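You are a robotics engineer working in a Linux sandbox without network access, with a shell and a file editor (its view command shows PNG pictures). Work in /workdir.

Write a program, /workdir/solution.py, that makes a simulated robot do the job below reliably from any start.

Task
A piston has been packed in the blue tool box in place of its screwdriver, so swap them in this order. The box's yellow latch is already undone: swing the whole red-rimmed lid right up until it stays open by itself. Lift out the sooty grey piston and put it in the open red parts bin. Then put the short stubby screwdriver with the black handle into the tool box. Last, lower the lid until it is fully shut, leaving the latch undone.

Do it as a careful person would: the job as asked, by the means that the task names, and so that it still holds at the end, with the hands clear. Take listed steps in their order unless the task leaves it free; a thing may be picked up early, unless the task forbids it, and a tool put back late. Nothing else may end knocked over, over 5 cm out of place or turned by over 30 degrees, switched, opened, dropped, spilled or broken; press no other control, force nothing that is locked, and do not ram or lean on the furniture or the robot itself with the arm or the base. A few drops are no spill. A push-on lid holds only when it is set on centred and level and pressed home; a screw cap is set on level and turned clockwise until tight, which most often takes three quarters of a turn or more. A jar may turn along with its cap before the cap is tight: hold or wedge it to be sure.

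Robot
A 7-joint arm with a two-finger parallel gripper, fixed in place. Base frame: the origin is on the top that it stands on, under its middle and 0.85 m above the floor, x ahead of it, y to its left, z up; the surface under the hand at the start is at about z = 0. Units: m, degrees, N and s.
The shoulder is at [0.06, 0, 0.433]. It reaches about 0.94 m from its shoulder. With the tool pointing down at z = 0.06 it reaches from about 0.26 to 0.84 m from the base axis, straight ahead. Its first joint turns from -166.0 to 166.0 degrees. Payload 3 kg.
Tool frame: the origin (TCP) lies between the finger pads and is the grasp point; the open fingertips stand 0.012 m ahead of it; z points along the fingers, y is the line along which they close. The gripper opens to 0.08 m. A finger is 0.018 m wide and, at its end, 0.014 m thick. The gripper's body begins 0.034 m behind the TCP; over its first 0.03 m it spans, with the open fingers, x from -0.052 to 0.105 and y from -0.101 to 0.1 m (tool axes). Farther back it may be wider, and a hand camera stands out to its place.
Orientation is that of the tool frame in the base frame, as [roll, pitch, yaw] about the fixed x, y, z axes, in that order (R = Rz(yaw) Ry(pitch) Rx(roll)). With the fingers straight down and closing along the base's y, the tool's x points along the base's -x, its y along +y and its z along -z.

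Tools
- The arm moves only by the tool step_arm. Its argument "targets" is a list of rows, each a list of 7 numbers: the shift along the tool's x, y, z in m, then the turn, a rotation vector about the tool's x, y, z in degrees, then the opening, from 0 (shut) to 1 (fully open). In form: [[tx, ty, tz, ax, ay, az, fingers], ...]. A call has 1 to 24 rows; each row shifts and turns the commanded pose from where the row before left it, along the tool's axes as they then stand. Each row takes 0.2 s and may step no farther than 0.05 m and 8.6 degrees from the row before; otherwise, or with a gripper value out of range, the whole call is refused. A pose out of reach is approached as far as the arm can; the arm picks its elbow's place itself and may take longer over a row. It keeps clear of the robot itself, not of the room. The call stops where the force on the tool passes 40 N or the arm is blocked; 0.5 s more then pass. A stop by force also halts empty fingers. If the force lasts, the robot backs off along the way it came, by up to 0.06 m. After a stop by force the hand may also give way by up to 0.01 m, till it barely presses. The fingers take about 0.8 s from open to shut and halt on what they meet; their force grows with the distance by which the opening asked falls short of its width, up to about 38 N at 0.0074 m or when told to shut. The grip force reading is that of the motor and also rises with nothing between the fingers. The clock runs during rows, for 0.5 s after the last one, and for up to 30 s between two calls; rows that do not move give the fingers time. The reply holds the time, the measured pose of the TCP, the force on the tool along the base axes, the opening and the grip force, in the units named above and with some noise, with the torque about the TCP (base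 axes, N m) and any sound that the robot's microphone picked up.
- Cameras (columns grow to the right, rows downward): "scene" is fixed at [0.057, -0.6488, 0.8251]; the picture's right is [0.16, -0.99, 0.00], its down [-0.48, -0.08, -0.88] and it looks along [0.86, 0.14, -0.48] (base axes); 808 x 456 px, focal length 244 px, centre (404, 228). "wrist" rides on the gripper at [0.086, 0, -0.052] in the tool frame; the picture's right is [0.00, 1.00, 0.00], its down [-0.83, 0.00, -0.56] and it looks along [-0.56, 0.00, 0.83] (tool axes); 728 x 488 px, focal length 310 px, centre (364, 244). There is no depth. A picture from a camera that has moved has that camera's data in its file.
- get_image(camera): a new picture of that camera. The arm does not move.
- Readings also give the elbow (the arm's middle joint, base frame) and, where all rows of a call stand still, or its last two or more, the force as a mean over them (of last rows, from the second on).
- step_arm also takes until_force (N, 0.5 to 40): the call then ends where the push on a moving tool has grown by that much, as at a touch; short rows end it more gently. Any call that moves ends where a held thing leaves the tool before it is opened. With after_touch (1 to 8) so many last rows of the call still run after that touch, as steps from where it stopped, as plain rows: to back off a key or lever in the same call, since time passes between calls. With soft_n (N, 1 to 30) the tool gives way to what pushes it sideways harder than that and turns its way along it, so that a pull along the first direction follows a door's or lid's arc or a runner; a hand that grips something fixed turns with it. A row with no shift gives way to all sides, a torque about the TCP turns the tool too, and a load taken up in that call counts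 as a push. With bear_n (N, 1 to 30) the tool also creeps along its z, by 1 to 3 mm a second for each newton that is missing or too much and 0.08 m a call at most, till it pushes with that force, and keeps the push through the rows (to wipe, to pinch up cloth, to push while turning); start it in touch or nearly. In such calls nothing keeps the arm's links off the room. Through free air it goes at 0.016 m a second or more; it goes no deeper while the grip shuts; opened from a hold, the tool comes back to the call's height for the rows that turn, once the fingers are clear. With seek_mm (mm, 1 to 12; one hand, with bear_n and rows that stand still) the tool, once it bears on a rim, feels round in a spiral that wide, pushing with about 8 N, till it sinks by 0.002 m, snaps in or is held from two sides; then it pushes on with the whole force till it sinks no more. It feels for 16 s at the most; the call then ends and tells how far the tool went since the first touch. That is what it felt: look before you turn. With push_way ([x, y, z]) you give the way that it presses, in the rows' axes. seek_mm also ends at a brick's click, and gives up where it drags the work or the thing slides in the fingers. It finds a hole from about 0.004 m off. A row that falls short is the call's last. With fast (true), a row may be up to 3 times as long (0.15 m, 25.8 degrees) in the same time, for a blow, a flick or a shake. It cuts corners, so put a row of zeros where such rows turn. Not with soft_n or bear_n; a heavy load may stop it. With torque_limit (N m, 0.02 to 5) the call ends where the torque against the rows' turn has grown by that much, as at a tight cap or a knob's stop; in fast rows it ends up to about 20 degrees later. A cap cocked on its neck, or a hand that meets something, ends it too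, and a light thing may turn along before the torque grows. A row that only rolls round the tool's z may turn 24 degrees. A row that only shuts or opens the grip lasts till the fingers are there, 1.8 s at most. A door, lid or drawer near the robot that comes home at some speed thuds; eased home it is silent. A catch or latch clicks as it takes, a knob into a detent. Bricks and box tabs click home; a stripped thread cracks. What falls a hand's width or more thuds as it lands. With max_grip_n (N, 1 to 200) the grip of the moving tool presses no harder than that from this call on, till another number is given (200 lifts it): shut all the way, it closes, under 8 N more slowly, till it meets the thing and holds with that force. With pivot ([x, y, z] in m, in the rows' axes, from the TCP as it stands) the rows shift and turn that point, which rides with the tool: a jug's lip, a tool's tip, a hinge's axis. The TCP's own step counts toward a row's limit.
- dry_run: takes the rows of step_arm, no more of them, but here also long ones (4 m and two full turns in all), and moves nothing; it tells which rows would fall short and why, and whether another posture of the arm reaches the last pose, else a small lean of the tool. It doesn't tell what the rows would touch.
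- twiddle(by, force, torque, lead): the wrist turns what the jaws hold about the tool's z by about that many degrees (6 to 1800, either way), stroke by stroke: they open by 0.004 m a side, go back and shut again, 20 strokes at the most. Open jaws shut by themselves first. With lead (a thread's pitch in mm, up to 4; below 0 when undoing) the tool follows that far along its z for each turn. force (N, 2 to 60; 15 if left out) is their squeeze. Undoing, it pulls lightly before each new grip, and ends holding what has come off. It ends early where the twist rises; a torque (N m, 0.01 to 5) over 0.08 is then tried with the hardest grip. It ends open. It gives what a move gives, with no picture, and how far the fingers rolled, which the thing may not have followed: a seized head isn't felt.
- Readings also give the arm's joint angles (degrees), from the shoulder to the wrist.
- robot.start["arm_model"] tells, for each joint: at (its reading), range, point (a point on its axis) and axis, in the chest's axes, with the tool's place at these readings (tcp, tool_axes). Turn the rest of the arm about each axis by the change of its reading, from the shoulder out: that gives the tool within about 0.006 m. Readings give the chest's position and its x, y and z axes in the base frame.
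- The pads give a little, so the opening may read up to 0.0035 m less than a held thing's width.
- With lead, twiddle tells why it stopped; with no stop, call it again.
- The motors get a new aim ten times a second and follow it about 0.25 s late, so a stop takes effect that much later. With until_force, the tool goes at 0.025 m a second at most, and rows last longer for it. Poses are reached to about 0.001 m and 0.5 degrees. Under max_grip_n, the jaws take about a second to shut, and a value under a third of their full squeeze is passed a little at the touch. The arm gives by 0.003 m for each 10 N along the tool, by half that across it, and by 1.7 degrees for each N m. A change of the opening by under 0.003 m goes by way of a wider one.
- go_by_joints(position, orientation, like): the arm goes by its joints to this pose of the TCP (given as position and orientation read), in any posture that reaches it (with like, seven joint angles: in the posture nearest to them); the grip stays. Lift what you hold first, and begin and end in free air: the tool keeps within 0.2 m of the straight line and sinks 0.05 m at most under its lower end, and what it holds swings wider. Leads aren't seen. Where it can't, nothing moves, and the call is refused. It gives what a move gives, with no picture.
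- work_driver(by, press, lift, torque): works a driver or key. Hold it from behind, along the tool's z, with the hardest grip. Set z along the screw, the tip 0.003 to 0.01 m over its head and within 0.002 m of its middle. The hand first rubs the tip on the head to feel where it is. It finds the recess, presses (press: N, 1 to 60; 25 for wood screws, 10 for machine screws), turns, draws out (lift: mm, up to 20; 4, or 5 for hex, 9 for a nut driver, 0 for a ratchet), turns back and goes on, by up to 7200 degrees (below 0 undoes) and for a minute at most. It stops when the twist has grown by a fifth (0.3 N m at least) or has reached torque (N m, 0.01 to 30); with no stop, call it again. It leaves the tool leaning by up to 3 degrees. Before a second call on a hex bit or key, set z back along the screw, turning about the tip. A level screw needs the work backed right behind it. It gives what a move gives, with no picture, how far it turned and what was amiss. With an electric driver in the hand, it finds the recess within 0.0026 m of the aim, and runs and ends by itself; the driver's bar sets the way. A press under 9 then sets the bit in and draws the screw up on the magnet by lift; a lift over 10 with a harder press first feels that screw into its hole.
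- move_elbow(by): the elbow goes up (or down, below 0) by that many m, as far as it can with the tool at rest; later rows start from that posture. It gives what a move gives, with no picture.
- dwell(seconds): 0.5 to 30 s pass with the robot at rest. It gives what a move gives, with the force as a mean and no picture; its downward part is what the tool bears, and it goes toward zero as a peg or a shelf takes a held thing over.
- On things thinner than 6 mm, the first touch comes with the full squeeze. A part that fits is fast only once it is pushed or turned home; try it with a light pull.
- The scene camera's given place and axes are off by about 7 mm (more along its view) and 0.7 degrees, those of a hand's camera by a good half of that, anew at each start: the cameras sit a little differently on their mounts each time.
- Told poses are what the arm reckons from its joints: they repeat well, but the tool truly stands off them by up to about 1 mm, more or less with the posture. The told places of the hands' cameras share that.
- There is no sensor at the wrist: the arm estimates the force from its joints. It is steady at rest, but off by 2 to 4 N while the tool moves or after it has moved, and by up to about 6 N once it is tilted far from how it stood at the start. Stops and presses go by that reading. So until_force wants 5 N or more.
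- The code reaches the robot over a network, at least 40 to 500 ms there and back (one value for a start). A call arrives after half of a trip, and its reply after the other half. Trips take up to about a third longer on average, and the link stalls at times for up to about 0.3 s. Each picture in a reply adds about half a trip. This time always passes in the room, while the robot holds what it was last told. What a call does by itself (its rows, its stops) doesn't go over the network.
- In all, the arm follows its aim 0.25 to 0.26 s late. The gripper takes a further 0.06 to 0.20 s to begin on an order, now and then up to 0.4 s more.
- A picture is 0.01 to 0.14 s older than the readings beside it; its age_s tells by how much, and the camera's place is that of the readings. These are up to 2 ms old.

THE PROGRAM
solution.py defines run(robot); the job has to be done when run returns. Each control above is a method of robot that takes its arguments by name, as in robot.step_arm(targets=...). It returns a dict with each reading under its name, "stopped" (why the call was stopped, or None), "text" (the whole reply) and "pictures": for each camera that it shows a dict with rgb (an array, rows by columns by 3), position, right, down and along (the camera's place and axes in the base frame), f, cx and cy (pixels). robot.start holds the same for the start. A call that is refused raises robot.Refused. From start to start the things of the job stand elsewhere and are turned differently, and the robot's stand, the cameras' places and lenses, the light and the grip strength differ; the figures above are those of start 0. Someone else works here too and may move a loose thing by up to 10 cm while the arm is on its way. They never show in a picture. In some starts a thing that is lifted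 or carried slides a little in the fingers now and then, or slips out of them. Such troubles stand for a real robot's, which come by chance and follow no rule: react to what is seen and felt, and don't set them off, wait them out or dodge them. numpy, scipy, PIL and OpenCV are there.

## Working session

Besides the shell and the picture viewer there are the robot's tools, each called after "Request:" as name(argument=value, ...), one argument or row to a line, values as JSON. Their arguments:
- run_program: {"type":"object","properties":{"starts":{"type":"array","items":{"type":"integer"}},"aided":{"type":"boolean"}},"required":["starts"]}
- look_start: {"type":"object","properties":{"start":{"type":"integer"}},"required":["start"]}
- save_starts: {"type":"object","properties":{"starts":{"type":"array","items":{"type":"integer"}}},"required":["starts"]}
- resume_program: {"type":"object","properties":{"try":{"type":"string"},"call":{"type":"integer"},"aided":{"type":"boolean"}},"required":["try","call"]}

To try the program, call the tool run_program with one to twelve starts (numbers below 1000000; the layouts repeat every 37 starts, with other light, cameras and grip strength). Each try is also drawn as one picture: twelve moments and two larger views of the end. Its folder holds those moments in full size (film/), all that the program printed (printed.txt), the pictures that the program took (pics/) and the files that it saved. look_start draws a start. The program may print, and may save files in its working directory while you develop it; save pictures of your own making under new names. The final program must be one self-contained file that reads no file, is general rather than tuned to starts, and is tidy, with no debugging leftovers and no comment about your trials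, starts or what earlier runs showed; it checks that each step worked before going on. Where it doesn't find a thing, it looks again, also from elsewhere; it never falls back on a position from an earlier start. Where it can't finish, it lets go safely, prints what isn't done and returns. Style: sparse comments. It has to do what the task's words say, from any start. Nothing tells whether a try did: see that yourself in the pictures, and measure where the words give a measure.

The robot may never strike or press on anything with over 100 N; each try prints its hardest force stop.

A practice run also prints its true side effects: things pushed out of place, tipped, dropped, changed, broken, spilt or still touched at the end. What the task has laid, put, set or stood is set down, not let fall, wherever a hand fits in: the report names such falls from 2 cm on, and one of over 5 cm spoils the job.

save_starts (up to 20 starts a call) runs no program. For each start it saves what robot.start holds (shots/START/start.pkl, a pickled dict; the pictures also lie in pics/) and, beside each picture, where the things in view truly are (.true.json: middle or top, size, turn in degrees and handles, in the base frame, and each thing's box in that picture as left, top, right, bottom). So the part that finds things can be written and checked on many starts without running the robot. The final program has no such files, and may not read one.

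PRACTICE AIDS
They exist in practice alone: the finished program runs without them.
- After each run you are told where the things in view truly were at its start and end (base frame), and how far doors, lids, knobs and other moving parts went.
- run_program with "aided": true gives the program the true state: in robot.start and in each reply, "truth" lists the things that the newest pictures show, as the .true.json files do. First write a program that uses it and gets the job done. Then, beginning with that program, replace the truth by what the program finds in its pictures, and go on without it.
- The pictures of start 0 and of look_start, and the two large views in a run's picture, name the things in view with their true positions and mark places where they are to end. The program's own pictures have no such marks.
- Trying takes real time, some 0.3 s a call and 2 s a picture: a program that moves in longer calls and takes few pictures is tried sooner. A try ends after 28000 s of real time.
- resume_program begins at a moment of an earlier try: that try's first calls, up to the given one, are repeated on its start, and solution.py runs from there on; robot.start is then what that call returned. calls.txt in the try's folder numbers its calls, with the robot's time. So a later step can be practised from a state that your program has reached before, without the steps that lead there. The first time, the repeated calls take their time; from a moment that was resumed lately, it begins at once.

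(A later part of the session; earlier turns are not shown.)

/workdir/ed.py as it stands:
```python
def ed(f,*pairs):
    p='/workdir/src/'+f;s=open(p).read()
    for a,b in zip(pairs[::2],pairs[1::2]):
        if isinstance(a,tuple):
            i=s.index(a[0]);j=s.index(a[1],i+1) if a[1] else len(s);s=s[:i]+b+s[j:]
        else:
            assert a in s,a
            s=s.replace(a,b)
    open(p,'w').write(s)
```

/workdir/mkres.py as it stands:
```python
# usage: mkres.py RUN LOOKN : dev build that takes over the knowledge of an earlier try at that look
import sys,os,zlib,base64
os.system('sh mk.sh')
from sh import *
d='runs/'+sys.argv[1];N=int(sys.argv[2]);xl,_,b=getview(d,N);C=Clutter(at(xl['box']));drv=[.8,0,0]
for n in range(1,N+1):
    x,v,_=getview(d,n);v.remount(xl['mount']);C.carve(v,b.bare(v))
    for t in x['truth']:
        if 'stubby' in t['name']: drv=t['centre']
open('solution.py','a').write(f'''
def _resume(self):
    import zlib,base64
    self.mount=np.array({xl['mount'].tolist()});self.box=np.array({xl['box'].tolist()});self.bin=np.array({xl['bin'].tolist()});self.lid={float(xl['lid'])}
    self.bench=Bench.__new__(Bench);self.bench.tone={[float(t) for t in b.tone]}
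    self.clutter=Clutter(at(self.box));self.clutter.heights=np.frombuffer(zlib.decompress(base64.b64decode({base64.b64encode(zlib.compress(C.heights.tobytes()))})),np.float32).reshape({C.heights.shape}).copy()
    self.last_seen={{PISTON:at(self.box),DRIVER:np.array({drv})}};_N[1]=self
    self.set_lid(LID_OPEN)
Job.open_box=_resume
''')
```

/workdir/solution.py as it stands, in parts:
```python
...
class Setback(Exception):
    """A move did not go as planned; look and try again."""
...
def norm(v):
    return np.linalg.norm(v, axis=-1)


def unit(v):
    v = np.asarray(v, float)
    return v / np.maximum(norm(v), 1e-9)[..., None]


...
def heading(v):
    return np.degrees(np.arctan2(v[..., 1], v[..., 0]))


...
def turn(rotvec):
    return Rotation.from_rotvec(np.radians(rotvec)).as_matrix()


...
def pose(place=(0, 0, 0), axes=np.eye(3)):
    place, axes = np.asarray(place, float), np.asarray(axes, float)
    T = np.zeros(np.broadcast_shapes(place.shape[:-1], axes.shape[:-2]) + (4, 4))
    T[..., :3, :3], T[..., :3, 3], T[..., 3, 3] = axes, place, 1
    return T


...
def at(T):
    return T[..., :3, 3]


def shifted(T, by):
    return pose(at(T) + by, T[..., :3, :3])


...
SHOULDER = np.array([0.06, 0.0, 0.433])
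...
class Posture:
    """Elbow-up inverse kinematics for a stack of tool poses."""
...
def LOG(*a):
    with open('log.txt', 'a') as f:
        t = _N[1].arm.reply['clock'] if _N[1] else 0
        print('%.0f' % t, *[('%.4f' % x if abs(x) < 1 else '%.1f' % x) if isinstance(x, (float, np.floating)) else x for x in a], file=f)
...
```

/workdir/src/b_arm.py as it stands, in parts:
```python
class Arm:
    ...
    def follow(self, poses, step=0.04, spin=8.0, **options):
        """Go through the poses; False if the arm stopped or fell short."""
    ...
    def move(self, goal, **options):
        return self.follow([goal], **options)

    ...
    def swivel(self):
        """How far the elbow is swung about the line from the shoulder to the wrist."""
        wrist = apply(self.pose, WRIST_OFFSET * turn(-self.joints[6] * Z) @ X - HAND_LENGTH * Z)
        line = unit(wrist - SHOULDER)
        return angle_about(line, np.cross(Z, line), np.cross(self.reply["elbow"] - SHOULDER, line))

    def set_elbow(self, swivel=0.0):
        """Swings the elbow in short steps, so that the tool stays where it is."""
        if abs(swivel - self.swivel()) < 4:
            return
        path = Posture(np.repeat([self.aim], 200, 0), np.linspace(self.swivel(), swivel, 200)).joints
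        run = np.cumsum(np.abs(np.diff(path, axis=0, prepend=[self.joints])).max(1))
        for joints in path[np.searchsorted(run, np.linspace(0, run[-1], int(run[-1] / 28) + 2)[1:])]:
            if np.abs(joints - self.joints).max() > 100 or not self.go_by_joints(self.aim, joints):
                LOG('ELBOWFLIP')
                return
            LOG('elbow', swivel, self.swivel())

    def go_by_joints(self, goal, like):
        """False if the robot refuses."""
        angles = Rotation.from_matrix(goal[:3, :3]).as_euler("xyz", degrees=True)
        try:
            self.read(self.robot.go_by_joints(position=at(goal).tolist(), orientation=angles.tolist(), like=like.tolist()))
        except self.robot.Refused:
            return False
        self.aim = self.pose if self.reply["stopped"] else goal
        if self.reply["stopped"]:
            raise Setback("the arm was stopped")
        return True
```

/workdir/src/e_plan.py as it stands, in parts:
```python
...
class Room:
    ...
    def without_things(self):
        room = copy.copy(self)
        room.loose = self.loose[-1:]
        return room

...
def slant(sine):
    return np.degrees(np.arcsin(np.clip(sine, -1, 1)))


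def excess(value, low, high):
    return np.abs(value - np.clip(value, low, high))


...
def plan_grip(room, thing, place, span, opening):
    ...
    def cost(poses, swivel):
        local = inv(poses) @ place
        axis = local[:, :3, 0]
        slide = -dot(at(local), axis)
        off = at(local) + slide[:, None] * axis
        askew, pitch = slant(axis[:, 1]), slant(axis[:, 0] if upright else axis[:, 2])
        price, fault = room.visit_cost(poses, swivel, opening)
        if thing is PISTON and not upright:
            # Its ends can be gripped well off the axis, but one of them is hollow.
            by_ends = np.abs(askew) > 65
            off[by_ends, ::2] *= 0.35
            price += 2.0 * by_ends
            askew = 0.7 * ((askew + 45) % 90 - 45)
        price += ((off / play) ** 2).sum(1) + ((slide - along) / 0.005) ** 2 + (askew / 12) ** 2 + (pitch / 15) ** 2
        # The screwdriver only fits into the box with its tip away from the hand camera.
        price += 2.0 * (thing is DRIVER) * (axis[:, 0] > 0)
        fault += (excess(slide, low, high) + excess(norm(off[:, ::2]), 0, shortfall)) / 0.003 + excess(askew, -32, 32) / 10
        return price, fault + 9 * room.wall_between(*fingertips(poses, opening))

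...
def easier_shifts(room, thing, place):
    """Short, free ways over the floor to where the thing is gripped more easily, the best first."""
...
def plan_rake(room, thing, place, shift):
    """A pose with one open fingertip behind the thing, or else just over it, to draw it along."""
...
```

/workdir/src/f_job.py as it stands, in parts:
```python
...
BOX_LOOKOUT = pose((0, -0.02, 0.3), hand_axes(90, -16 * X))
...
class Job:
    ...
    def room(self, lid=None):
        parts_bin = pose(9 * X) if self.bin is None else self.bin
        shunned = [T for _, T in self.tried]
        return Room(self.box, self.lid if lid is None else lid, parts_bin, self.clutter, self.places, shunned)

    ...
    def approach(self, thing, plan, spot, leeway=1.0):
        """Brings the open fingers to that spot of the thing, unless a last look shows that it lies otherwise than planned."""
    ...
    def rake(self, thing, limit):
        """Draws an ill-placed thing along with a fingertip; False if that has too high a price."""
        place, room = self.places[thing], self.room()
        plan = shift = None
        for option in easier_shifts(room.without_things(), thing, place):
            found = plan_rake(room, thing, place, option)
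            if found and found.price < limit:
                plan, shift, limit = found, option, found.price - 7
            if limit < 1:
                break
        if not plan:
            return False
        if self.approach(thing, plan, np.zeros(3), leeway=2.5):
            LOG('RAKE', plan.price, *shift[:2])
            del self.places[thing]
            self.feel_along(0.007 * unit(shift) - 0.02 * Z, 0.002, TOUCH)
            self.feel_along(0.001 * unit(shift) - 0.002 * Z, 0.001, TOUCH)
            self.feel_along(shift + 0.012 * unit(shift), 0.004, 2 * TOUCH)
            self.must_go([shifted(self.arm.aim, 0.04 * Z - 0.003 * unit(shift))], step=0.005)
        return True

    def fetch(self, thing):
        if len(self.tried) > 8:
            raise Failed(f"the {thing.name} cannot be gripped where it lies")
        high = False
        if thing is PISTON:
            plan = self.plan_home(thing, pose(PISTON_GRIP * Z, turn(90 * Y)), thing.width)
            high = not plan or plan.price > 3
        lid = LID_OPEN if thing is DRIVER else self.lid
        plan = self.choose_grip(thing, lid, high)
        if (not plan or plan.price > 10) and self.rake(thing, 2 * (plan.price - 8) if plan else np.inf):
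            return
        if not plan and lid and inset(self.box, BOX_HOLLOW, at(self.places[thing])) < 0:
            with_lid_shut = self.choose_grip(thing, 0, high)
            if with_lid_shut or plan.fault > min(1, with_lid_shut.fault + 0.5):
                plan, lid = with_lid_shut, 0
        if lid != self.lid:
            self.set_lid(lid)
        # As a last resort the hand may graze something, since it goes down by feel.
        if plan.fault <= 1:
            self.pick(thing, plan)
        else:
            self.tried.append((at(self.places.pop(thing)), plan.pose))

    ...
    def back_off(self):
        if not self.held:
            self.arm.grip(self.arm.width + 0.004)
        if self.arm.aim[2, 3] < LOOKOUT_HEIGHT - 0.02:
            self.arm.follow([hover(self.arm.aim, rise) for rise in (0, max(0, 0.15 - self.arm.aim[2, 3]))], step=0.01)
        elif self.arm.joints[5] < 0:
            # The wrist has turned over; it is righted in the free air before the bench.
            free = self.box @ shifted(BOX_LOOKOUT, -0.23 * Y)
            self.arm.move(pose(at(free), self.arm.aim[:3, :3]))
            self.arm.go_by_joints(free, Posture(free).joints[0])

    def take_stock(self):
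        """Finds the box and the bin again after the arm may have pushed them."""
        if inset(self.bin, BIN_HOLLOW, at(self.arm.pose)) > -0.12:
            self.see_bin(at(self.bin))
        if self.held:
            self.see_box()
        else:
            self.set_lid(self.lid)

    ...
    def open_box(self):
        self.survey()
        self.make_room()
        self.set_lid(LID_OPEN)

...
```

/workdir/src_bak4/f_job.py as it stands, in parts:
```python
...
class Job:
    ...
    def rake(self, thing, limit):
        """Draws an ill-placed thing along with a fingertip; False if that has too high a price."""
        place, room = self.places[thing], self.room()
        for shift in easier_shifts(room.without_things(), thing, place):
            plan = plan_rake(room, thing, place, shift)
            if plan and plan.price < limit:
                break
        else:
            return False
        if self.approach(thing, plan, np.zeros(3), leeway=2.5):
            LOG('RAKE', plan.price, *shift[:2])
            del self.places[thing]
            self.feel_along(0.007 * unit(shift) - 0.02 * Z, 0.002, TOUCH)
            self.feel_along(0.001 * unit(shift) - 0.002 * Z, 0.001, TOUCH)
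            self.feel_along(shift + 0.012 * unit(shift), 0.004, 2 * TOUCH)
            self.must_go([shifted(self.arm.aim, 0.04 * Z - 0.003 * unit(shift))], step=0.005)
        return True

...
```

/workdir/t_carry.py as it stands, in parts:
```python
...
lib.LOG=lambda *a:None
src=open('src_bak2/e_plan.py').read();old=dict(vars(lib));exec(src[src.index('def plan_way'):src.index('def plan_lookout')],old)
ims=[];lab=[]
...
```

```bash
cd /workdir && cat > e.py <<'E'
from ed import ed
ed('e_plan.py', "        fault += (excess(slide, low, high) + excess(", "        higher_pad = slide + 0.018 * upright * np.abs(axis[:, 1])\n        fault += (excess(higher_pad, low, high) + excess(")
ed('f_job.py', ("        plan = shift = None\n", "        if self.approach(thing, plan, np.zeros"), '''        for shift in easier_shifts(room.without_things(), thing, place):
            plan = plan_rake(room, thing, place, shift)
            if plan and plan.price < limit:
                break
        else:
            return False
''', "2 * (plan.price - 8) if plan else np.inf", "2 * (plan.price - 8) if plan else 32",
("        elif self.arm.joints[5] < 0:", "    def take_stock"), '''        if self.arm.joints[5] < -20:
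            self.arm.right_wrist(self.box @ shifted(BOX_LOOKOUT, -0.23 * Y))

''')
ed('b_arm.py', ("        path = Posture(np.repeat([self.aim]", "    def go_by_joints"), '''        aim = self.aim
        # With the hand in line with the forearm the wrist might turn over, so it is tilted meanwhile.
        for tilt in (0, 10, 20):
            tilted = pose(at(aim), turn(tilt * unit(np.cross(Z, at(aim) - SHOULDER))) @ aim[:3, :3])
            path = Posture(np.repeat([tilted], 200, 0), np.linspace(self.swivel(), swivel, 200)).joints
            if path[:, 5].min() > 12:
                break
        if tilt and not self.move(tilted):
            raise Setback("the arm was stopped")
        LOG('TILT', tilt) if tilt else 0
        run = np.cumsum(np.abs(np.diff(path, axis=0, prepend=[self.joints])).max(1))
        for joints in path[np.searchsorted(run, np.linspace(0, run[-1], int(run[-1] / 28) + 2)[1:])]:
            if np.abs(joints - self.joints).max() > 100 or not self.go_by_joints(tilted, joints):
                LOG('ELBOWFLIP')
                break
            LOG('elbow', swivel, self.swivel())
        if tilt and not self.move(aim):
            raise Setback("the arm was stopped")
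        LOG('TILTBACK', self.swivel()) if tilt else 0

    def right_wrist(self, free):
        """Swings the whole arm up and out to a free pose, where a wrist that has turned over is turned back."""
        def swung(T, by):
            return pose(SHOULDER, turn(by)) @ shifted(T, -SHOULDER)

        out = (at(self.aim) - SHOULDER) * [1, 1, 0]
        up = swung(self.aim, slant((at(free) - at(self.aim))[2] / norm(out)) * unit(np.cross(out, Z)))
        if self.follow([up, swung(up, (heading(at(free) - SHOULDER) - heading(out)) * Z)]):
            self.go_by_joints(free, Posture(free).joints[0])

''')
E
python e.py; python mkres.py 061_start1122 20; sed -i 's/^    self.set_lid(LID_OPEN)$/    self.back_off();self.set_lid(LID_OPEN)/' solution.py
awk '/^238 SETB/{f=1} f' runs/061_start1145/log.txt | grep -E "search|pick|RAKE|lowered|^position|stopped|SETB|truth sooty" | awk '$2!="truth" || $0~/x/ || $5$6!=p {print} $2=="truth"{p=$5$6}' | cut -c1-95 | head -62
```

```text
238 SETBACK a thing slipped out of the fingers
248    truth sooty piston [0.694, 0.097, 0.02] -7.0 90
268   search 0.7199 0.0000 -0.0000 0.8045 0.2739 0.0416 -176.2 4.8 -18.2
268   search 22.0 3.9 53.5 0.6953 0.0888 0.0254 102.0 33.5 17.3
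268   search 21.6 3.9 50.2 0.6972 0.0894 0.0259 103.4 33.4 16.5
268   search 29.1 9.9 -51.1 0.6940 0.1642 0.0462 1.0 -18.1 27.4
268   search 42.5 3.7 0.0000 0.6816 0.0542 0.0463 -10.5 28.5 36.2
268   search 43.1 3.4 52.7 0.7009 0.0501 0.0432 2.4 18.0 14.3
268   search 19.5 6.5 0.0000 0.6837 0.0529 0.0526 6.0 7.2 33.8
268   search 19.3 4.8 0.0000 0.6996 0.0953 0.0261 -118.7 10.6 12.3
268   search 20.2 5.4 34.6 0.7139 0.1005 0.0244 75.1 13.4 5.7
413   search 0.7072 0.0000 0.0000 0.8050 0.2768 0.0415 -177.7 5.4 -19.0
413   search 28.2 4.8 -28.0 0.7002 0.1006 0.0257 -116.3 12.5 11.1
413   search 21.3 5.7 -48.9 0.7129 0.0992 0.0241 76.6 12.3 5.7
413   search 13.4 0.0000 10.7 0.6191 0.1815 0.0348 -139.6 -5.3 -23.3
413   search 8.2 0.0000 14.4 0.7793 0.0547 0.0314 88.3 12.5 15.0
413   search 20.8 5.8 0.0000 0.6417 0.1346 0.0470 -129.1 -13.1 -12.6
451 pick piston -0.0076 -0.0027 0.0000 26.8 0.6871 0.0974 0.0200 109.5
463 lowered 0.0003 0.0004 -0.0000 0.6000 0.3000 -0.8000
463 RAKE 13.4 0.0900 -0.0900
487   search 0.7060 0.0000 -0.0000 0.8037 0.2602 0.0412 177.9 2.5 -19.2
487   search 30.6 4.7 -38.6 0.7002 0.1032 0.0280 -117.5 15.5 12.8
487   search 22.0 5.4 -46.8 0.7114 0.1032 0.0241 76.2 14.6 6.7
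487   search 14.5 0.0000 46.2 0.6598 0.1286 0.0878 -158.0 -47.2 -23.4
487   search 8.5 0.0000 -35.9 0.7692 0.0265 0.0329 52.1 10.4 14.6
487   search 16.5 5.7 -23.2 0.7182 0.0957 0.0660 80.8 -0.6265 -7.9
487   search 15.8 4.6 -31.0 0.7635 0.0808 0.0481 -111.7 8.9 13.1
542   search 0.7012 0.0000 0.0000 0.8051 0.2662 0.0414 -175.8 5.6 -18.9
542   search 29.4 4.9 -17.6 0.6979 0.1016 0.0283 -117.1 14.4 14.2
542   search 26.5 5.4 -10.4 0.7016 0.0978 0.0253 -116.0 9.9 9.5
542   search 18.4 5.7 45.4 0.6263 0.1604 0.0534 -139.4 -7.2 2.5
542   search 8.8 0.0000 20.6 0.7392 0.0060 0.0367 -165.4 12.0 10.9
542   search 15.8 6.0 -0.0000 0.7220 0.0934 0.0605 79.5 -2.6 -8.2
542   search 13.2 0.9443 -34.6 0.7836 0.0723 0.0429 67.4 17.8 13.4
578 pick piston -0.0003 -0.0005 0.0000 0.0000 0.6942 0.1001 0.0200 81.9
590 lowered 0.0006 0.0006 0.0000 -1.6 1.4 -0.8000
590 RAKE 8.8 -0.0700 0.0900
606    truth sooty piston [0.691, 0.099, 0.02] -3.0 90
606   search 0.7143 0.0000 0.0000 0.8050 0.2614 0.0415 -176.3 7.7 -19.3
606   search 24.2 6.2 -47.6 0.6901 0.0949 0.0311 78.1 14.3 20.0
606   search 17.7 7.0 28.8 0.7056 0.0995 0.0233 77.6 10.2 7.2
606   search 5.1 0.0000 18.3 0.6573 0.1909 0.0415 -179.6 -2.7 -21.1
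640 pick piston 0.0000 0.0000 0.0000 0.0000 0.6920 0.1019 0.0200 84.9
651 lowered 0.0000 0.0001 0.0004 -0.5000 1.1 0.7000
651 RAKE 5.1 0.0900 -0.0900
669    truth sooty piston [0.694, 0.095, 0.02] -5.0 90
677   search 0.7131 0.0000 0.0000 0.8047 0.2780 0.0415 -179.0 5.2 -19.2
677   search 0.3579 0.0000 0.0000 0.4948 0.1543 0.0210 -91.1 -0.2796 6.9
699   search 0.7099 0.0000 0.0000 0.8050 0.2777 0.0415 -178.1 5.7 -19.3
699   search 0.5348 0.0000 0.0000 0.4914 0.1544 0.0213 -91.7 0.2171 7.4
711 pick piston 0.0000 0.0000 0.0000 0.0000 0.4907 0.1544 0.0200 93.9
position: [0.4943, 0.1534, 0.0915]
stopped in row 8: the force on the tool changed by as much as was asked; the commanded pose now
718 lowered 0.0029 -0.0010 0.0702 0.2000 1.5 -0.8000
718 SETBACK the hand met something on its way down
733   search 0.7116 0.0000 0.0000 0.8036 0.2526 0.0414 178.9 3.7 -19.4
733   search 3.5 0.0000 -0.0000 0.4931 0.1559 0.0206 95.4 -23.7 0.6902
733   search 6.4 0.0000 -25.2 0.4940 0.1503 0.0194 -62.5 -5.5 -6.4
748 pick piston -0.0002 0.0088 0.0000 1.2 0.4926 0.1628 0.0200 93.3
748   search 0.7164 0.0000 -0.0000 0.8035 0.2575 0.0414 -178.4 3.8 -18.6
748   search 4.4 0.0000 0.0000 0.4936 0.1680 0.0211 -59.9 1.3 7.8
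748   search 3.6 0.0000 -8.2 0.4920 0.1654 0.0201 -56.1 -0.9440 4.7
```

Request:
resume_program(
  try="061_start1122",
  call=111,
  aided=true,
)

```text
start 1122: the program ran to its end; ended at 565 s after 102 calls; force stops 0; side effects: none; picture: runs/062_start1122/film.png
truly, at the start (base frame, m): tool box lid middle [0.55, 0.004, 0.096], turned to -0.0 degrees (shut 0.0, open 100.0); stubby screwdriver middle [0.891, -0.061, 0.017], turned 141.0 degrees; degreaser bottle trigger middle [0.241, 0.29, 0.18], turned to -0.0 degrees (shut 0.0, open 20.0); lid middle [0.59, 0.51, 0.216], turned 10.0 degrees; measuring jug middle [0.47, 0.3, 0.073], turned 20.0 degrees; bottom right small-parts cabinet drawer middle [0.196, 0.545, 0.449], slid to 0.0 (shut 0.0, open 0.125); degreaser bottle middle [0.27, 0.3, 0.112], turned 20.0 degrees; third right small-parts cabinet drawer middle [0.196, 0.545, 0.522], slid to 0.0 (shut 0.0, open 0.125); second right small-parts cabinet drawer middle [0.196, 0.545, 0.595], slid to 0.0 (shut 0.0, open 0.125); kitchen scale tare button middle [0.405, 0.404, 0.019], slid to -0.0 (shut 0.0, open 0.002); new air filter middle [0.45, 0.15, 0.027], turned 4.0 degrees; bottom third small-parts cabinet drawer middle [0.099, 0.545, 0.449], slid to 0.0 (shut 0.0, open 0.125); new spark plug middle [0.28, 0.16, 0.044], turned 0.0 degrees; motor oil bottle middle [0.59, 0.51, 0.112], turned 10.0 degrees; third third small-parts cabinet drawer middle [0.099, 0.545, 0.522], slid to 0.0 (shut 0.0, open 0.125); ultrasonic bath plug middle [0.25, 0.618, 0.16], turned 0.0 degrees
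truly, at the end (base frame, m): tool box lid middle [0.556, 0.009, 0.096], turned to -0.0 degrees (shut 0.0, open 100.0); sooty piston middle [0.863, 0.125, 0.028], turned -41.0 degrees; parts bin top [0.847, 0.137, 0.004], turned 93.0 degrees; clear organiser cover middle [0.558, 0.009, 0.118], turned to -0.0 degrees (shut 0.0, open 85.0); left red clip middle [0.58, -0.061, 0.104], turned to 0.0 degrees (shut 0.0, open 80.0); yellow latch middle [0.535, -0.087, 0.102], turned to 79.7 degrees (shut 0.0, open 80.0); right red clip middle [0.63, -0.061, 0.104], turned to 0.0 degrees (shut 0.0, open 80.0); blue tool box middle [0.556, 0.005, 0.044], turned 0.0 degrees; open grease tin middle [0.59, 0.16, 0.018], turned 0.0 degrees; new air filter middle [0.45, 0.15, 0.027], turned 4.0 degrees; measuring jug middle [0.47, 0.3, 0.073], turned 20.0 degrees; parts bin middle [0.847, 0.137, 0.063], turned 93.0 degrees; new spark plug middle [0.28, 0.16, 0.044], turned 0.0 degrees; spark plug stand middle [0.28, 0.16, 0.011], turned 0.0 degrees
truly, parts that move: tool box lid turns from 0 (shut) to 100 (open) degrees: -0 at the start, -0 to 100 on the way, -0 at the end; degreaser bottle trigger turns from 0 (shut) to 20 (open) degrees: -0 at the start, -0 to -0 on the way, -0 at the end; bottom right small-parts cabinet drawer slides from 0 (shut) to 125 (open) mm: 0 at the start, 0 to 0 on the way, 0 at the end; third right small-parts cabinet drawer slides from 0 (shut) to 125 (open) mm: 0 at the start, 0 to 0 on the way, 0 at the end; second right small-parts cabinet drawer slides from 0 (shut) to 125 (open) mm: 0 at the start, 0 to 0 on the way, 0 at the end; kitchen scale tare button slides from 0 (shut) to 2 (open) mm: -0 at the start, -0 to -0 on the way, -0 at the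 end; bottom third small-parts cabinet drawer slides from 0 (shut) to 125 (open) mm: 0 at the start, 0 to 0 on the way, 0 at the end; third third small-parts cabinet drawer slides from 0 (shut) to 125 (open) mm: 0 at the start, 0 to 0 on the way, 0 at the end
```

```bash
cd /workdir && wc -l src/* && cat mkfinal.py && cat mk.sh
```

```text
   62 src/a2_shapes.py
  145 src/a_geom.py
  107 src/b_arm.py
  118 src/c_view.py
  295 src/d_find.py
  432 src/e_plan.py
  547 src/f_job.py
 1706 total
import glob,re,ast,sys
parts=['src/a_geom.py','src/a2_shapes.py']+sorted(glob.glob('src/[b-z]_*.py'))
s=''.join(open(p).read() for p in parts)
s=re.sub(r'^ *(LOG|SAVE)\(.*\n','',s,flags=re.M).rstrip()+'\n'
s=re.sub(r'\n{4,}','\n\n\n',s)
t=ast.parse(s)
for f in ast.walk(t):
    if isinstance(f,ast.FunctionDef):
        st={n.id for n in ast.walk(f) if isinstance(n,ast.Name) and isinstance(n.ctx,ast.Store)}|{a.arg for a in f.args.args}
        ld={n.id for n in ast.walk(f) if isinstance(n,ast.Name) and isinstance(n.ctx,ast.Load)}
        if st-ld-{'_','self'}: print('unused in',f.name,st-ld-{'_','self'})
for name in set(re.findall(r'^ *(?:def|class) (\w+)',s,flags=re.M))|set(re.findall(r'\b[A-Z][A-Z_]+\b',s))|set(re.findall(r'self\.(\w+)',s)):
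    if len(re.findall(r'\b'+name+r'\b',s))<2: print('once:',name)
print('lines',s.count('\n'),'longest',max(map(len,s.split('\n'))))
open(sys.argv[1] if sys.argv[1:] else 'solution.py','w').write(s)
sh mklib.sh
cat src/a_geom.py src/a2_shapes.py src/[b-z]_*.py dev_tail.py > solution.py
```

```bash
cd /workdir && cat src/f_job.py
```

```text
# ---------------------------------------------------------------- the job

LATCH_GRIP = pose((-0.021, -0.1, 0.101), hand_axes(90, 48 * X))
BOX_LOOKOUT = pose((0, -0.02, 0.3), hand_axes(90, -16 * X))
TOUR = [(0.32, 0, 0), (0.28, 0.2, 0), (0.1, 0.22, 0), (-0.12, 0.18, 0), (-0.18, -0.05, 0), (0.1, -0.1, 0)]
TOUCH = 8
PISTON_GRIP = 0.009


class Job:
    def __init__(self, robot):
        self.robot, self.arm = robot, Arm(robot)
        self.mount = np.eye(4)
        self.box = self.bin = self.bench = self.clutter = None
        self.lid = 0.0
        self.places, self.last_seen = {}, {}
        self.missing = self.unconfirmed = None
        self.tried = []
        self.held = self.hold = self.held_width = None

    # -- what is known

    def room(self, lid=None):
        parts_bin = pose(9 * X) if self.bin is None else self.bin
        shunned = [T for _, T in self.tried]
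        return Room(self.box, self.lid if lid is None else lid, parts_bin, self.clutter, self.places, shunned)

    def load(self):
        return apply(self.hold, self.held.points) if self.held else None

    def lid_hull(self):
        return apply(lid_frame(self.box, self.lid), corners(*LID_SLAB))

    def home(self, thing):
        return (self.bin, BIN_HOLLOW) if thing is PISTON else (self.box, BOX_HOLLOW)

    def is_home(self, thing, T):
        return inset(*self.home(thing), apply(T, thing.middle)) > 0.005

    # -- moving

    def go(self, poses, **options):
        """Follows the poses and checks the hold; False if the arm stopped early."""
        done = self.arm.follow(poses, **options)
        if self.held and not done:
            self.arm.read(self.robot.dwell(seconds=1.0))
        if self.held and self.arm.width < 0.5 * self.held_width:
            self.last_seen[self.held], self.held = at(self.arm.pose) * [1, 1, 0], None
            raise Setback("a thing slipped out of the fingers")
        return done

    def must_go(self, poses, **options):
        if not self.go(poses, **options):
            raise Setback("the arm was stopped")

    def retrace(self, poses):
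        """Goes back through the poses that were passed before a stop."""
        passed = np.argmin([norm(at(miss)) + 0.002 * norm(rotvec(miss[:3, :3])) for miss in inv(self.arm.aim) @ poses])
        self.go(poses[:passed][::-1], step=0.02)

    def needs_swivel(self, T):
        return self.clutter and self.room().cost(T[None], 0, self.arm.width)[1, 0] > 0

    def travel(self, goal, swivel=0.0):
        way = self.arm.sweep(goal, 0.017 if self.held else 0.025)
        if self.held:
            way = plan_carry(self.room(), way, (self.arm.swivel(), swivel), self.arm.width, self.load())
        elif self.clutter:
            way = plan_way(self.room(), way, (self.arm.swivel(), swivel), self.arm.width)
        # The elbow is swung low down, because rising or sinking past the shoulder's height may reverse it.
        for stop in (shifted(way[0], min(0, max(0.18, self.arm.aim[2, 3]) - way[0, 2, 3]) * Z), way[0]):
            if norm(at(stop) - at(self.arm.aim)) > 0.001:
                self.must_go([stop], step=0.02)
            if len(way) > 3 and not self.needs_swivel(stop):
                self.arm.set_elbow(0.0)
        leg = 6 if self.held else len(way)
        for first in range(1, len(way), leg):
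            if first > 1:
                self.arm.set_elbow(0.0)
            if not self.go(way[first:first + leg], step=0.026 if self.held else 0.04):
                self.retrace(way)
                raise Setback("the arm was stopped")
            LOG('  drift', self.arm.swivel()) if self.held else 0
        if self.needs_swivel(goal):
            self.arm.set_elbow(swivel)
        if norm(at(way[-1]) - at(goal)) > 0.001:
            self.must_go([goal], step=0.02)
        self.arm.set_elbow(swivel)

    def lower(self, goal):
        """Goes down to the goal by feel; returns by how much it stopped short."""
        if self.go([hover(goal, 0)], step=0.01, until_force=TOUCH):
            self.go([goal], step=0.002, until_force=TOUCH)
        LOG('lowered', *(at(self.arm.pose) - at(goal)), *self.arm.force)
        return norm(at(self.arm.pose) - at(goal))

    def come_away(self, low):
        self.must_go([hover(low, 0), hover(low, 0.025)], step=0.007)

    # -- looking

    def look(self):
        reply = self.robot.get_image(camera="wrist")
        view = View(reply["pictures"]["wrist"], self.arm.pose, self.arm.width, self.mount, self.load())
        SAVE(self, view, reply)
        if self.clutter:
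            self.clutter.carve(view, self.bench.bare(view))
        return view

    def look_from(self, T):
        if not self.held:
            self.arm.fingers = 1.0
        self.travel(T)
        return self.look()

    def look_at(self, point, aside=0):
        return self.look_from(plan_lookout(self.room(), self.arm.aim, point, aside))

    def views_round_box(self, near):
        """Finds the box near that place and sets the camera's mount by pictures of the bench around it."""
        for _ in range(2):
            if not 0.3 < norm(near) < 0.7:
                return None
            view = self.look_from(flat(0, 0, heading(near)) @ pose((norm(near), 0, 0.32), hand_axes(0, 22 * Y)))
            box = find_shut_box(view, 0.44)
            if box is None:
                return None
            near, aimed = at(box), near
            if norm(near - aimed) < 0.1:
                break
        ahead = flat(0, 0, heading(near))
        views = [view] + [self.look_from(T) for T in (ahead @ pose((0.68, 0.08, LOOKOUT_HEIGHT), hand_axes(0, 12 * Y)),
                                                      ahead @ pose((0.75, -0.02, LOOKOUT_HEIGHT), hand_axes(90, -12 * X)),
                                                      box @ BOX_LOOKOUT)]
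        self.mount = find_mount(views, near)
        for view in views:
            view.remount(self.mount)
        self.box = find_shut_box(views[-1])
        return None if self.box is None else views

    def survey(self):
        guess = at(find_shut_box(View(self.robot.start["pictures"]["scene"]), -1))
        for near in [guess, 0.88 * guess, *(turn(bearing * Z) @ X / 2 for bearing in (0, -20, -40, 20, -60, 40))]:
            try:
                views = self.views_round_box(near)
            except Setback:
                continue
            if views:
                break
        else:
            raise Failed("the tool box was not found")
        blockers = [self.lid_hull(), apply(self.box, BOX_HULL)]
        self.bench, self.clutter = Bench(views, self.box, blockers), Clutter(at(self.box))
        for view in views:
            self.clutter.carve(view, self.bench.bare(view))
        guess = find_bin(views, at(self.box), blockers)
        self.see_bin(apply(self.box, TOUR[1]) if guess is None else at(guess))
        hints = self.sightings(DRIVER, views, at(self.box), 0.58)
        self.last_seen = {PISTON: at(self.box), DRIVER: at(hints[0][0]) if hints else apply(self.box, TOUR[0])}

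    def see_bin(self, near):
        blockers = [self.lid_hull(), apply(self.box, BOX_HULL)]
        for point in [near, *apply(self.box, TOUR)]:
            views = [self.look_at(point)]
            guess = find_bin(views, point, blockers, self.bin)
            if guess is not None:
                aside = at(guess) + 0.1 * unit(at(self.box) - at(guess)) * (norm(at(guess) - point) < 0.06)
                found = find_bin(views + [self.look_at(aside)], point, blockers, guess)
                if found is not None:
                    self.bin = found
                    return
        raise Failed("the parts bin was not found")

    def see_box(self):
        """Finds the box afresh, and whether its lid is open or shut."""
        for aside in ((0, 0, 0), (0, 0, 0), (0.08, -0.03, 0), (-0.08, -0.03, 0), (0, -0.08, 0), (0, 0, 0)):
            view = self.look_from(self.box @ shifted(BOX_LOOKOUT, aside))
            opened = find_open_box([view], at(self.box))
            found = find_shut_box(view) if opened is None else opened
            if found is not None:
                moved = norm(at(found) - at(self.box))
                self.box, self.lid = found, LID_OPEN * (opened is not None)
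                LOG('box', *at(found), heading(found[:3, 0]), self.lid)
                if moved < 0.02:
                    return
        raise Failed("the tool box was not seen with its lid right open or shut")

    def sightings(self, thing, views, near, half):
        """Where these views may show the thing, with scores, the best first."""
        room, other = self.room(), DRIVER if thing is PISTON else PISTON
        greys = [greyness_in_bin(view, self.bin, self.bench.greyness(view)) for view in views]

        def allowed(points):
            free = (norm(points - SHOULDER) < 1.05) & (apply(inv(self.box), points)[..., 1] < 0.38)
            return free & (other not in self.places or norm(points - at(self.places[other])) > 0.03)

        def find(what, middle, reach):
            return find_grey(what, views, greys, middle, reach, room.floor, [self.lid_hull()], allowed)

        def is_other(T, score):
            was = self.places.get(other)
            if was is None or norm(at(T) - at(was)) > 0.25 or room.wall_between(at(T), at(was)):
                return False
            outdone = other.sure_score + max(0, score - thing.sure_score + 0.03)
            return any(norm(at(T) - at(R)) < 0.03 and match > outdone for R, match in find(other, at(T), 0.1))

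        found = [(T, score + self.odds(thing, T)) for T, score in find(thing, near, half)
                 if score > 0.55 and not is_other(T, score)]
        return sorted(found, key=lambda sighting: -sighting[1])

    def odds(self, thing, T):
        """What the place adds to a score: a poorer match will do where nothing else that is grey can lie."""
        inside = self.room().inset(at(T)) > 0
        was_empty = inside or self.clutter.height(at(T)) == 0
        if (thing is self.missing and was_empty) or (thing is PISTON and self.is_home(thing, T)):
            return 0.2
        if thing is DRIVER or inside:
            return 0.0
        return 0.06 if was_empty else -0.12

    def note(self, thing, T):
        self.places[thing], self.last_seen[thing] = T, at(T)
        self.tried = [(place, hand) for place, hand in self.tried if norm(place - at(T)) < 0.02]

    def locate(self, thing):
        """Looks round for the thing; a slanting glimpse counts only if another view agrees."""
        for aside in ((0, 0, 0), (0.04, -0.04, 0)):
            glimpses = [-Z]
            for point in [self.last_seen[thing], at(self.box), at(self.bin), *apply(self.box, TOUR)]:
                earlier = np.array(glimpses)
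                for T, score in self.sightings(thing, [self.look_at(point, aside)], point, 0.3)[:3]:
                    glimpses.append(at(T))
                    trusted = norm((at(T) - point)[:2]) < 0.05 or norm(at(T) - earlier).min() < 0.006
                    if score < thing.sure_score or not trusted:
                        if norm(at(T) - glimpses[:-1]).min() < 0.03:
                            continue
                        T, score = (self.sightings(thing, [self.look_at(at(T), aside)], at(T), 0.1) + [(T, 0)])[0]
                    if score >= thing.sure_score:
                        return self.note(thing, T)
            self.missing = thing
        raise Failed(f"the {thing.name} was not found")

    # -- the lid

    def set_lid(self, angle):
        for _ in range(5):
            try:
                self.see_box()
                if self.lid == angle:
                    return
                self.swing_lid()
            except Setback:
                self.back_off()
        raise Failed("the lid would not stay where it was put")

    def swing_lid(self):
        angles = np.linspace(LID_OPEN, 0.5, 48) if self.lid else np.linspace(0, LID_OPEN - 2, 25)
        arc = [lid_frame(self.box, angle) @ LATCH_GRIP for angle in angles]
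        self.travel(arc[0] @ pose(-0.05 * Z))
        if self.go(arc[:1], step=0.01, until_force=TOUCH):
            self.arm.grip(0, max_grip_n=12)
            if self.has_latch() and not self.go(arc[1:]) and self.has_latch():
                self.retrace(arc)
            self.arm.grip(FULL_OPENING)
        self.must_go([self.arm.aim @ pose(-0.05 * Z)], step=0.015)

    def has_latch(self):
        return abs(self.arm.width - LATCH_WIDTH) < 0.006

    # -- picking up and setting down

    def choose_grip(self, thing, lid=None, high=False):
        place, room = self.places[thing], self.room(lid)
        if thing is DRIVER:
            handle, shaft = (-0.01, 0, 0.02), (0.041, 0.046, 0.066)
            ways = [(handle, 0.06, 0), (handle, FULL_OPENING, 3), (shaft, 0.024, 4)]
        else:
            span = (0, 0.028 if high else PISTON_GRIP, 0.028) if stands(place) else (-0.012, 0, 0.012)
            ways = [(span, 0.064, 0), (span, FULL_OPENING, 1)]
        plans = []
        for span, opening, extra in ways:
            if not any(plan and plan.price < extra + 1 for plan in plans):
                plan = plan_grip(room, thing, place, span, opening)
                plans.append(plan._replace(price=plan.price + extra))
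        return min(plans, key=Plan.rank)

    def approach(self, thing, plan, spot, leeway=1.0):
        """Brings the open fingers to that spot of the thing, unless a last look shows that it lies otherwise than planned."""
        self.arm.fingers = 1.0
        self.travel(hover(plan.pose), plan.swivel)
        planned = self.places.pop(thing)
        place, score = max(self.sightings(thing, [self.look()], at(planned), 0.1) + [(planned, 0)],
                           key=lambda sighting: sighting[1] + 0.05 * (stands(sighting[0]) == stands(planned)))
        if score < thing.sure_score - 0.11 or norm(at(place) - at(planned)) > 0.015:
            # A thing that was found again where this look missed it is merely hidden from here.
            place, before, self.unconfirmed = planned, self.unconfirmed, at(planned)
            if before is None or norm(before - at(planned)) > 0.006:
                return False
        self.note(thing, place)
        shift, turned = apply(place, spot) - apply(planned, spot), np.degrees(norm(place[:3, 0] - planned[:3, 0]))
        LOG('pick', thing.name, *shift, turned, *at(place), heading(place[:3, 0]))
        if norm(shift) > 0.004 * leeway or stands(place) != stands(planned) or (thing is DRIVER and turned > 9 * leeway):
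            return False
        self.tried.append((at(place), plan.pose))
        self.arm.grip(plan.opening, max_grip_n=200)
        if self.lower(shifted(plan.pose, shift)) > 0.005 * leeway:
            raise Setback("the hand met something on its way down")
        return True

    def pick(self, thing, plan):
        if not self.approach(thing, plan, at(inv(self.places[thing]) @ plan.pose) * X * (thing is DRIVER)):
            return
        place = self.places[thing]
        self.arm.grip(0)
        del self.places[thing]
        hold = settled(inv(self.arm.pose) @ place, thing)
        LOG('gripped', self.arm.width, *at(hold), *hold[:3, 0], *self.arm.force)
        if self.arm.width < (0.001 if on_shaft(norm(at(hold))) else 0.02):
            raise Setback("the fingers closed on nothing")
        self.held, self.hold, self.held_width, self.tried = thing, hold, self.arm.width, []
        self.clutter.heights[norm(self.clutter.grid - apply(place, thing.middle)) < 0.05] = 0
        self.come_away(self.arm.aim)

    def set_down(self, plan):
        """Lowers the held thing and lets go, provided that it would not fall far."""
        floor = self.room().floor(at(plan.pose))
        # A thing that has slid in the fingers touches down early, so a stop alone is no reason to go back.
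        if self.lower(plan.pose) > 0.003 and fall(self.held, self.arm.pose @ self.hold, floor) > 0.036:
            raise Setback("the hand met something on its way down")
        gap = apply(self.arm.pose, self.load())[:, 2].min() - floor
        if gap > 0.003 and not self.arm.reply["stopped"]:
            self.go([shifted(self.arm.aim, -min(gap, 0.009) * Z)], step=0.001, until_force=TOUCH)
            LOG('FEEL', gap, self.arm.pose[2, 3] - plan.pose[2, 3])
        thing, self.held = self.held, None
        self.last_seen[thing] = at(self.arm.pose @ self.hold)
        self.release(plan.opening, floor)

    def release(self, opening, floor):
        """Opens, lets the floor strip off what clings to a pad, and feels whether it came along all the same."""
        for wider in (0, 0.004, 0.008, 0.016):
            low = self.arm.aim
            deeper = shifted(low, -np.clip(fingertips(low[None], opening)[..., 2].min() - floor - 0.005, 0, 0.009) * Z)
            self.arm.grip(opening + wider)
            self.go([deeper], step=0.001, until_force=TOUCH)
            self.come_away(low)
            self.arm.grip(0)
            if self.arm.width < 0.5 * self.held_width:
                return
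            LOG('CLINGS')
            self.lower(deeper)
        raise Failed("a thing clings to the fingers")

    def plan_home(self, thing, hold, width):
        T, hollow = self.home(thing)
        yaw, room = heading(T[:3, 0]), self.room(LID_OPEN if thing is DRIVER else None)
        if thing is PISTON:
            inside = apply(T, [(x, y, 0.05) for x in (-0.035, 0, 0.035) for y in (-0.06, -0.035, -0.01)])
            over = apply(T, [(0, y, 0.095) for y in (-0.07, 0.07)])
            ways = [seeds(room, inside, [yaw]), seeds(room, inside, [yaw + 180]), seeds(room, over, yaw + np.arange(0, 360, 30))]
        else:
            ways = [seeds(room, apply(T, [(0, y, 0.025) for y in (-0.022, -0.01, 0.01)]), [yaw + 85, yaw + 95])]

        def wish(places):
            room_left = inset(T, hollow, apply(places, thing.points[::3])).min(1)
            return ramp(room_left, 0.015, 0) ** 2, excess(room_left, 0.004, 1) / 0.004

        return cheapest((plan_release(room, thing, hold, width + 0.016, starts, wish) for starts in ways), 1.0)

    def put_home(self, plan):
        """Puts the held thing into the bin or box, unless a last look shows that this has moved."""
        self.travel(hover(plan.pose), plan.swivel)
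        view, into_bin, (planned, _) = self.look(), self.held is PISTON, self.home(self.held)
        mask = unblocked(view, [self.lid_hull()] * into_bin)
        found, score = fit_edges([view], [mask], bin_edges if into_bin else open_box_edges, planned, 0.004, 2)
        LOG('put', score, *at(inv(planned) @ found), heading((inv(planned) @ found)[:3, 0]))
        if score < 0.42:
            return self.see_bin(at(self.bin)) if into_bin else self.see_box()
        self.set_down(plan._replace(pose=found @ inv(planned) @ plan.pose))

    def put_aside(self):
        """Lays the screwdriver on bare bench, where it can be gripped as the box needs it."""
        room, lid_open = self.room(), self.room(LID_OPEN)
        bare = self.clutter.depth(self.clutter.heights == 0)
        here = at(self.arm.pose) * [1, 1, 0]

        def wish(places):
            free = lookup(bare, self.clutter.pixels(apply(places, [-0.01 * X, 0.05 * X]))).min(1)
            grips = pose(at(places) * [1, 1, 0] + 0.018 * Z, hand_axes(heading(places[:, :3, 0])))
            price, fault = lid_open.cost(shifted(grips, 0.006 * Z), 0, FULL_OPENING, margin=0.02)
            price += norm(at(places) - here) / 0.1 + 3 * ramp(free, 0.08, 0.03) ** 2
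            price += 3 * ramp(Posture(grips).ease, 3, 0)
            return price, fault + excess(free, 0.03, 1) / 0.01

        spots = self.clutter.grid[::3, ::3][bare[::3, ::3] > 0.03]
        spots = spots[np.argsort(norm(spots - here) + 3 * excess(norm(spots - SHOULDER), 0, 0.85))[:24]]
        starts = [flat(x, y, yaw, 0.017) @ inv(self.hold) for x, y, _ in spots for yaw in range(0, 360, 20)]
        plan = starts and plan_release(room, DRIVER, self.hold, self.arm.width + 0.016, np.array(starts), wish)
        if not plan:
            raise Failed("there is no room to lay the screwdriver down")
        LOG("ASIDE")
        self.travel(hover(plan.pose, 0.025), plan.swivel)
        self.set_down(plan)

    def deliver(self, regrip):
        thing = self.held
        plan = self.plan_home(thing, self.hold, max(self.arm.width, np.ptp(self.load()[:, 1])))
        fits = self.lid and plan and plan.price < 2 and norm(at(self.hold)) < 0.008
        if thing is DRIVER and (regrip or not fits):
            self.put_aside()
        elif plan:
            self.put_home(plan)
        else:
            raise Failed("the parts bin is out of reach")

    def feel_along(self, shift, step, force):
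        """Moves the empty hand by the shift until it meets something, and no farther than there is room."""
        way = shifted(self.arm.aim, np.outer(np.linspace(0, 1, 24), shift))
        fault = self.room().cost(way, self.arm.swivel(), FULL_OPENING)[1]
        self.go(way[np.maximum.accumulate(fault) < fault[0] + 0.7][-1:], step=step, until_force=force)

    def rake(self, thing, limit):
        """Draws an ill-placed thing along with a fingertip; False if that has too high a price."""
        place, room = self.places[thing], self.room()
        for shift in easier_shifts(room.without_things(), thing, place):
            plan = plan_rake(room, thing, place, shift)
            if plan and plan.price < limit:
                break
        else:
            return False
        if self.approach(thing, plan, np.zeros(3), leeway=2.5):
            LOG('RAKE', plan.price, *shift[:2])
            del self.places[thing]
            self.feel_along(0.007 * unit(shift) - 0.02 * Z, 0.002, TOUCH)
            self.feel_along(0.001 * unit(shift) - 0.002 * Z, 0.001, TOUCH)
            self.feel_along(shift + 0.012 * unit(shift), 0.004, 2 * TOUCH)
            self.must_go([shifted(self.arm.aim, 0.04 * Z - 0.003 * unit(shift))], step=0.005)
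        return True

    def fetch(self, thing):
        if len(self.tried) > 8:
            raise Failed(f"the {thing.name} cannot be gripped where it lies")
        high = False
        if thing is PISTON:
            plan = self.plan_home(thing, pose(PISTON_GRIP * Z, turn(90 * Y)), thing.width)
            high = not plan or plan.price > 3
        lid = LID_OPEN if thing is DRIVER else self.lid
        plan = self.choose_grip(thing, lid, high)
        if (not plan or plan.price > 10) and self.rake(thing, 2 * (plan.price - 8) if plan else 32):
            return
        if not plan and lid and inset(self.box, BOX_HOLLOW, at(self.places[thing])) < 0:
            with_lid_shut = self.choose_grip(thing, 0, high)
            if with_lid_shut or plan.fault > min(1, with_lid_shut.fault + 0.5):
                plan, lid = with_lid_shut, 0
        if lid != self.lid:
            self.set_lid(lid)
        # As a last resort the hand may graze something, since it goes down by feel.
        if plan.fault <= 1:
            self.pick(thing, plan)
        else:
            self.tried.append((at(self.places.pop(thing)), plan.pose))

    def persist(self, thing, step):
        """Repeats the step, which returns True once nothing is left to do, through slips and stops."""
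        upset = False
        for _ in range(60):
            try:
                if upset:
                    self.take_stock()
                if self.held:
                    self.deliver(regrip=upset)
                elif thing not in self.places:
                    self.locate(thing)
                elif step():
                    return
                upset = False
            except Setback as setback:
                LOG('SETBACK', str(setback))
                upset = True
                self.places.pop(thing, None)
                self.back_off()
        raise Failed(f"the {thing.name} could not be brought to its place")

    def back_off(self):
        if not self.held:
            self.arm.grip(self.arm.width + 0.004)
        if self.arm.aim[2, 3] < LOOKOUT_HEIGHT - 0.02:
            self.arm.follow([hover(self.arm.aim, rise) for rise in (0, max(0, 0.15 - self.arm.aim[2, 3]))], step=0.01)
        if self.arm.joints[5] < -20:
            self.arm.right_wrist(self.box @ shifted(BOX_LOOKOUT, -0.23 * Y))

    def take_stock(self):
        """Finds the box and the bin again after the arm may have pushed them."""
        if inset(self.bin, BIN_HOLLOW, at(self.arm.pose)) > -0.12:
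            self.see_bin(at(self.bin))
        if self.held:
            self.see_box()
        else:
            self.set_lid(self.lid)

    # -- the steps

    def make_room(self):
        """Moves the screwdriver first if the open lid would keep the hand from it."""
        def step():
            plan = self.choose_grip(DRIVER, LID_OPEN)
            if plan and plan.price < 4:
                return True
            now = self.choose_grip(DRIVER)
            if not now or (plan and plan.price < now.price + 3):
                return True
            self.pick(DRIVER, now)

        self.persist(DRIVER, step)

    def open_box(self):
        self.survey()
        self.make_room()
        self.set_lid(LID_OPEN)

    def bring(self, thing):
        def step():
            if self.is_home(thing, self.places[thing]):
                return True
            self.fetch(thing)

        self.persist(thing, step)

    def let_go(self):
        if self.held:
            self.arm.move(shifted(self.arm.aim, -self.arm.aim[2, 3] * Z), step=0.005, until_force=TOUCH)
        self.arm.grip(self.arm.width + 0.016)
        self.arm.move(shifted(self.arm.aim, max(0, LOOKOUT_HEIGHT - self.arm.aim[2, 3]) * Z), step=0.015)


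def run(robot):
    job = Job(robot)
    steps = [("open the lid", job.open_box),
             ("put the piston into the parts bin", lambda: job.bring(PISTON)),
             ("put the screwdriver into the tool box", lambda: job.bring(DRIVER)),
             ("shut the lid", lambda: job.set_lid(0))]
    for number, (_, step) in enumerate(steps):
        try:
            step()
        except (Failed, Setback, robot.Refused) as trouble:
            job.let_go()
            print(f"Stopped because {trouble}. Not done: " + "; ".join(name for name, _ in steps[number:]) + ".")
            return
```

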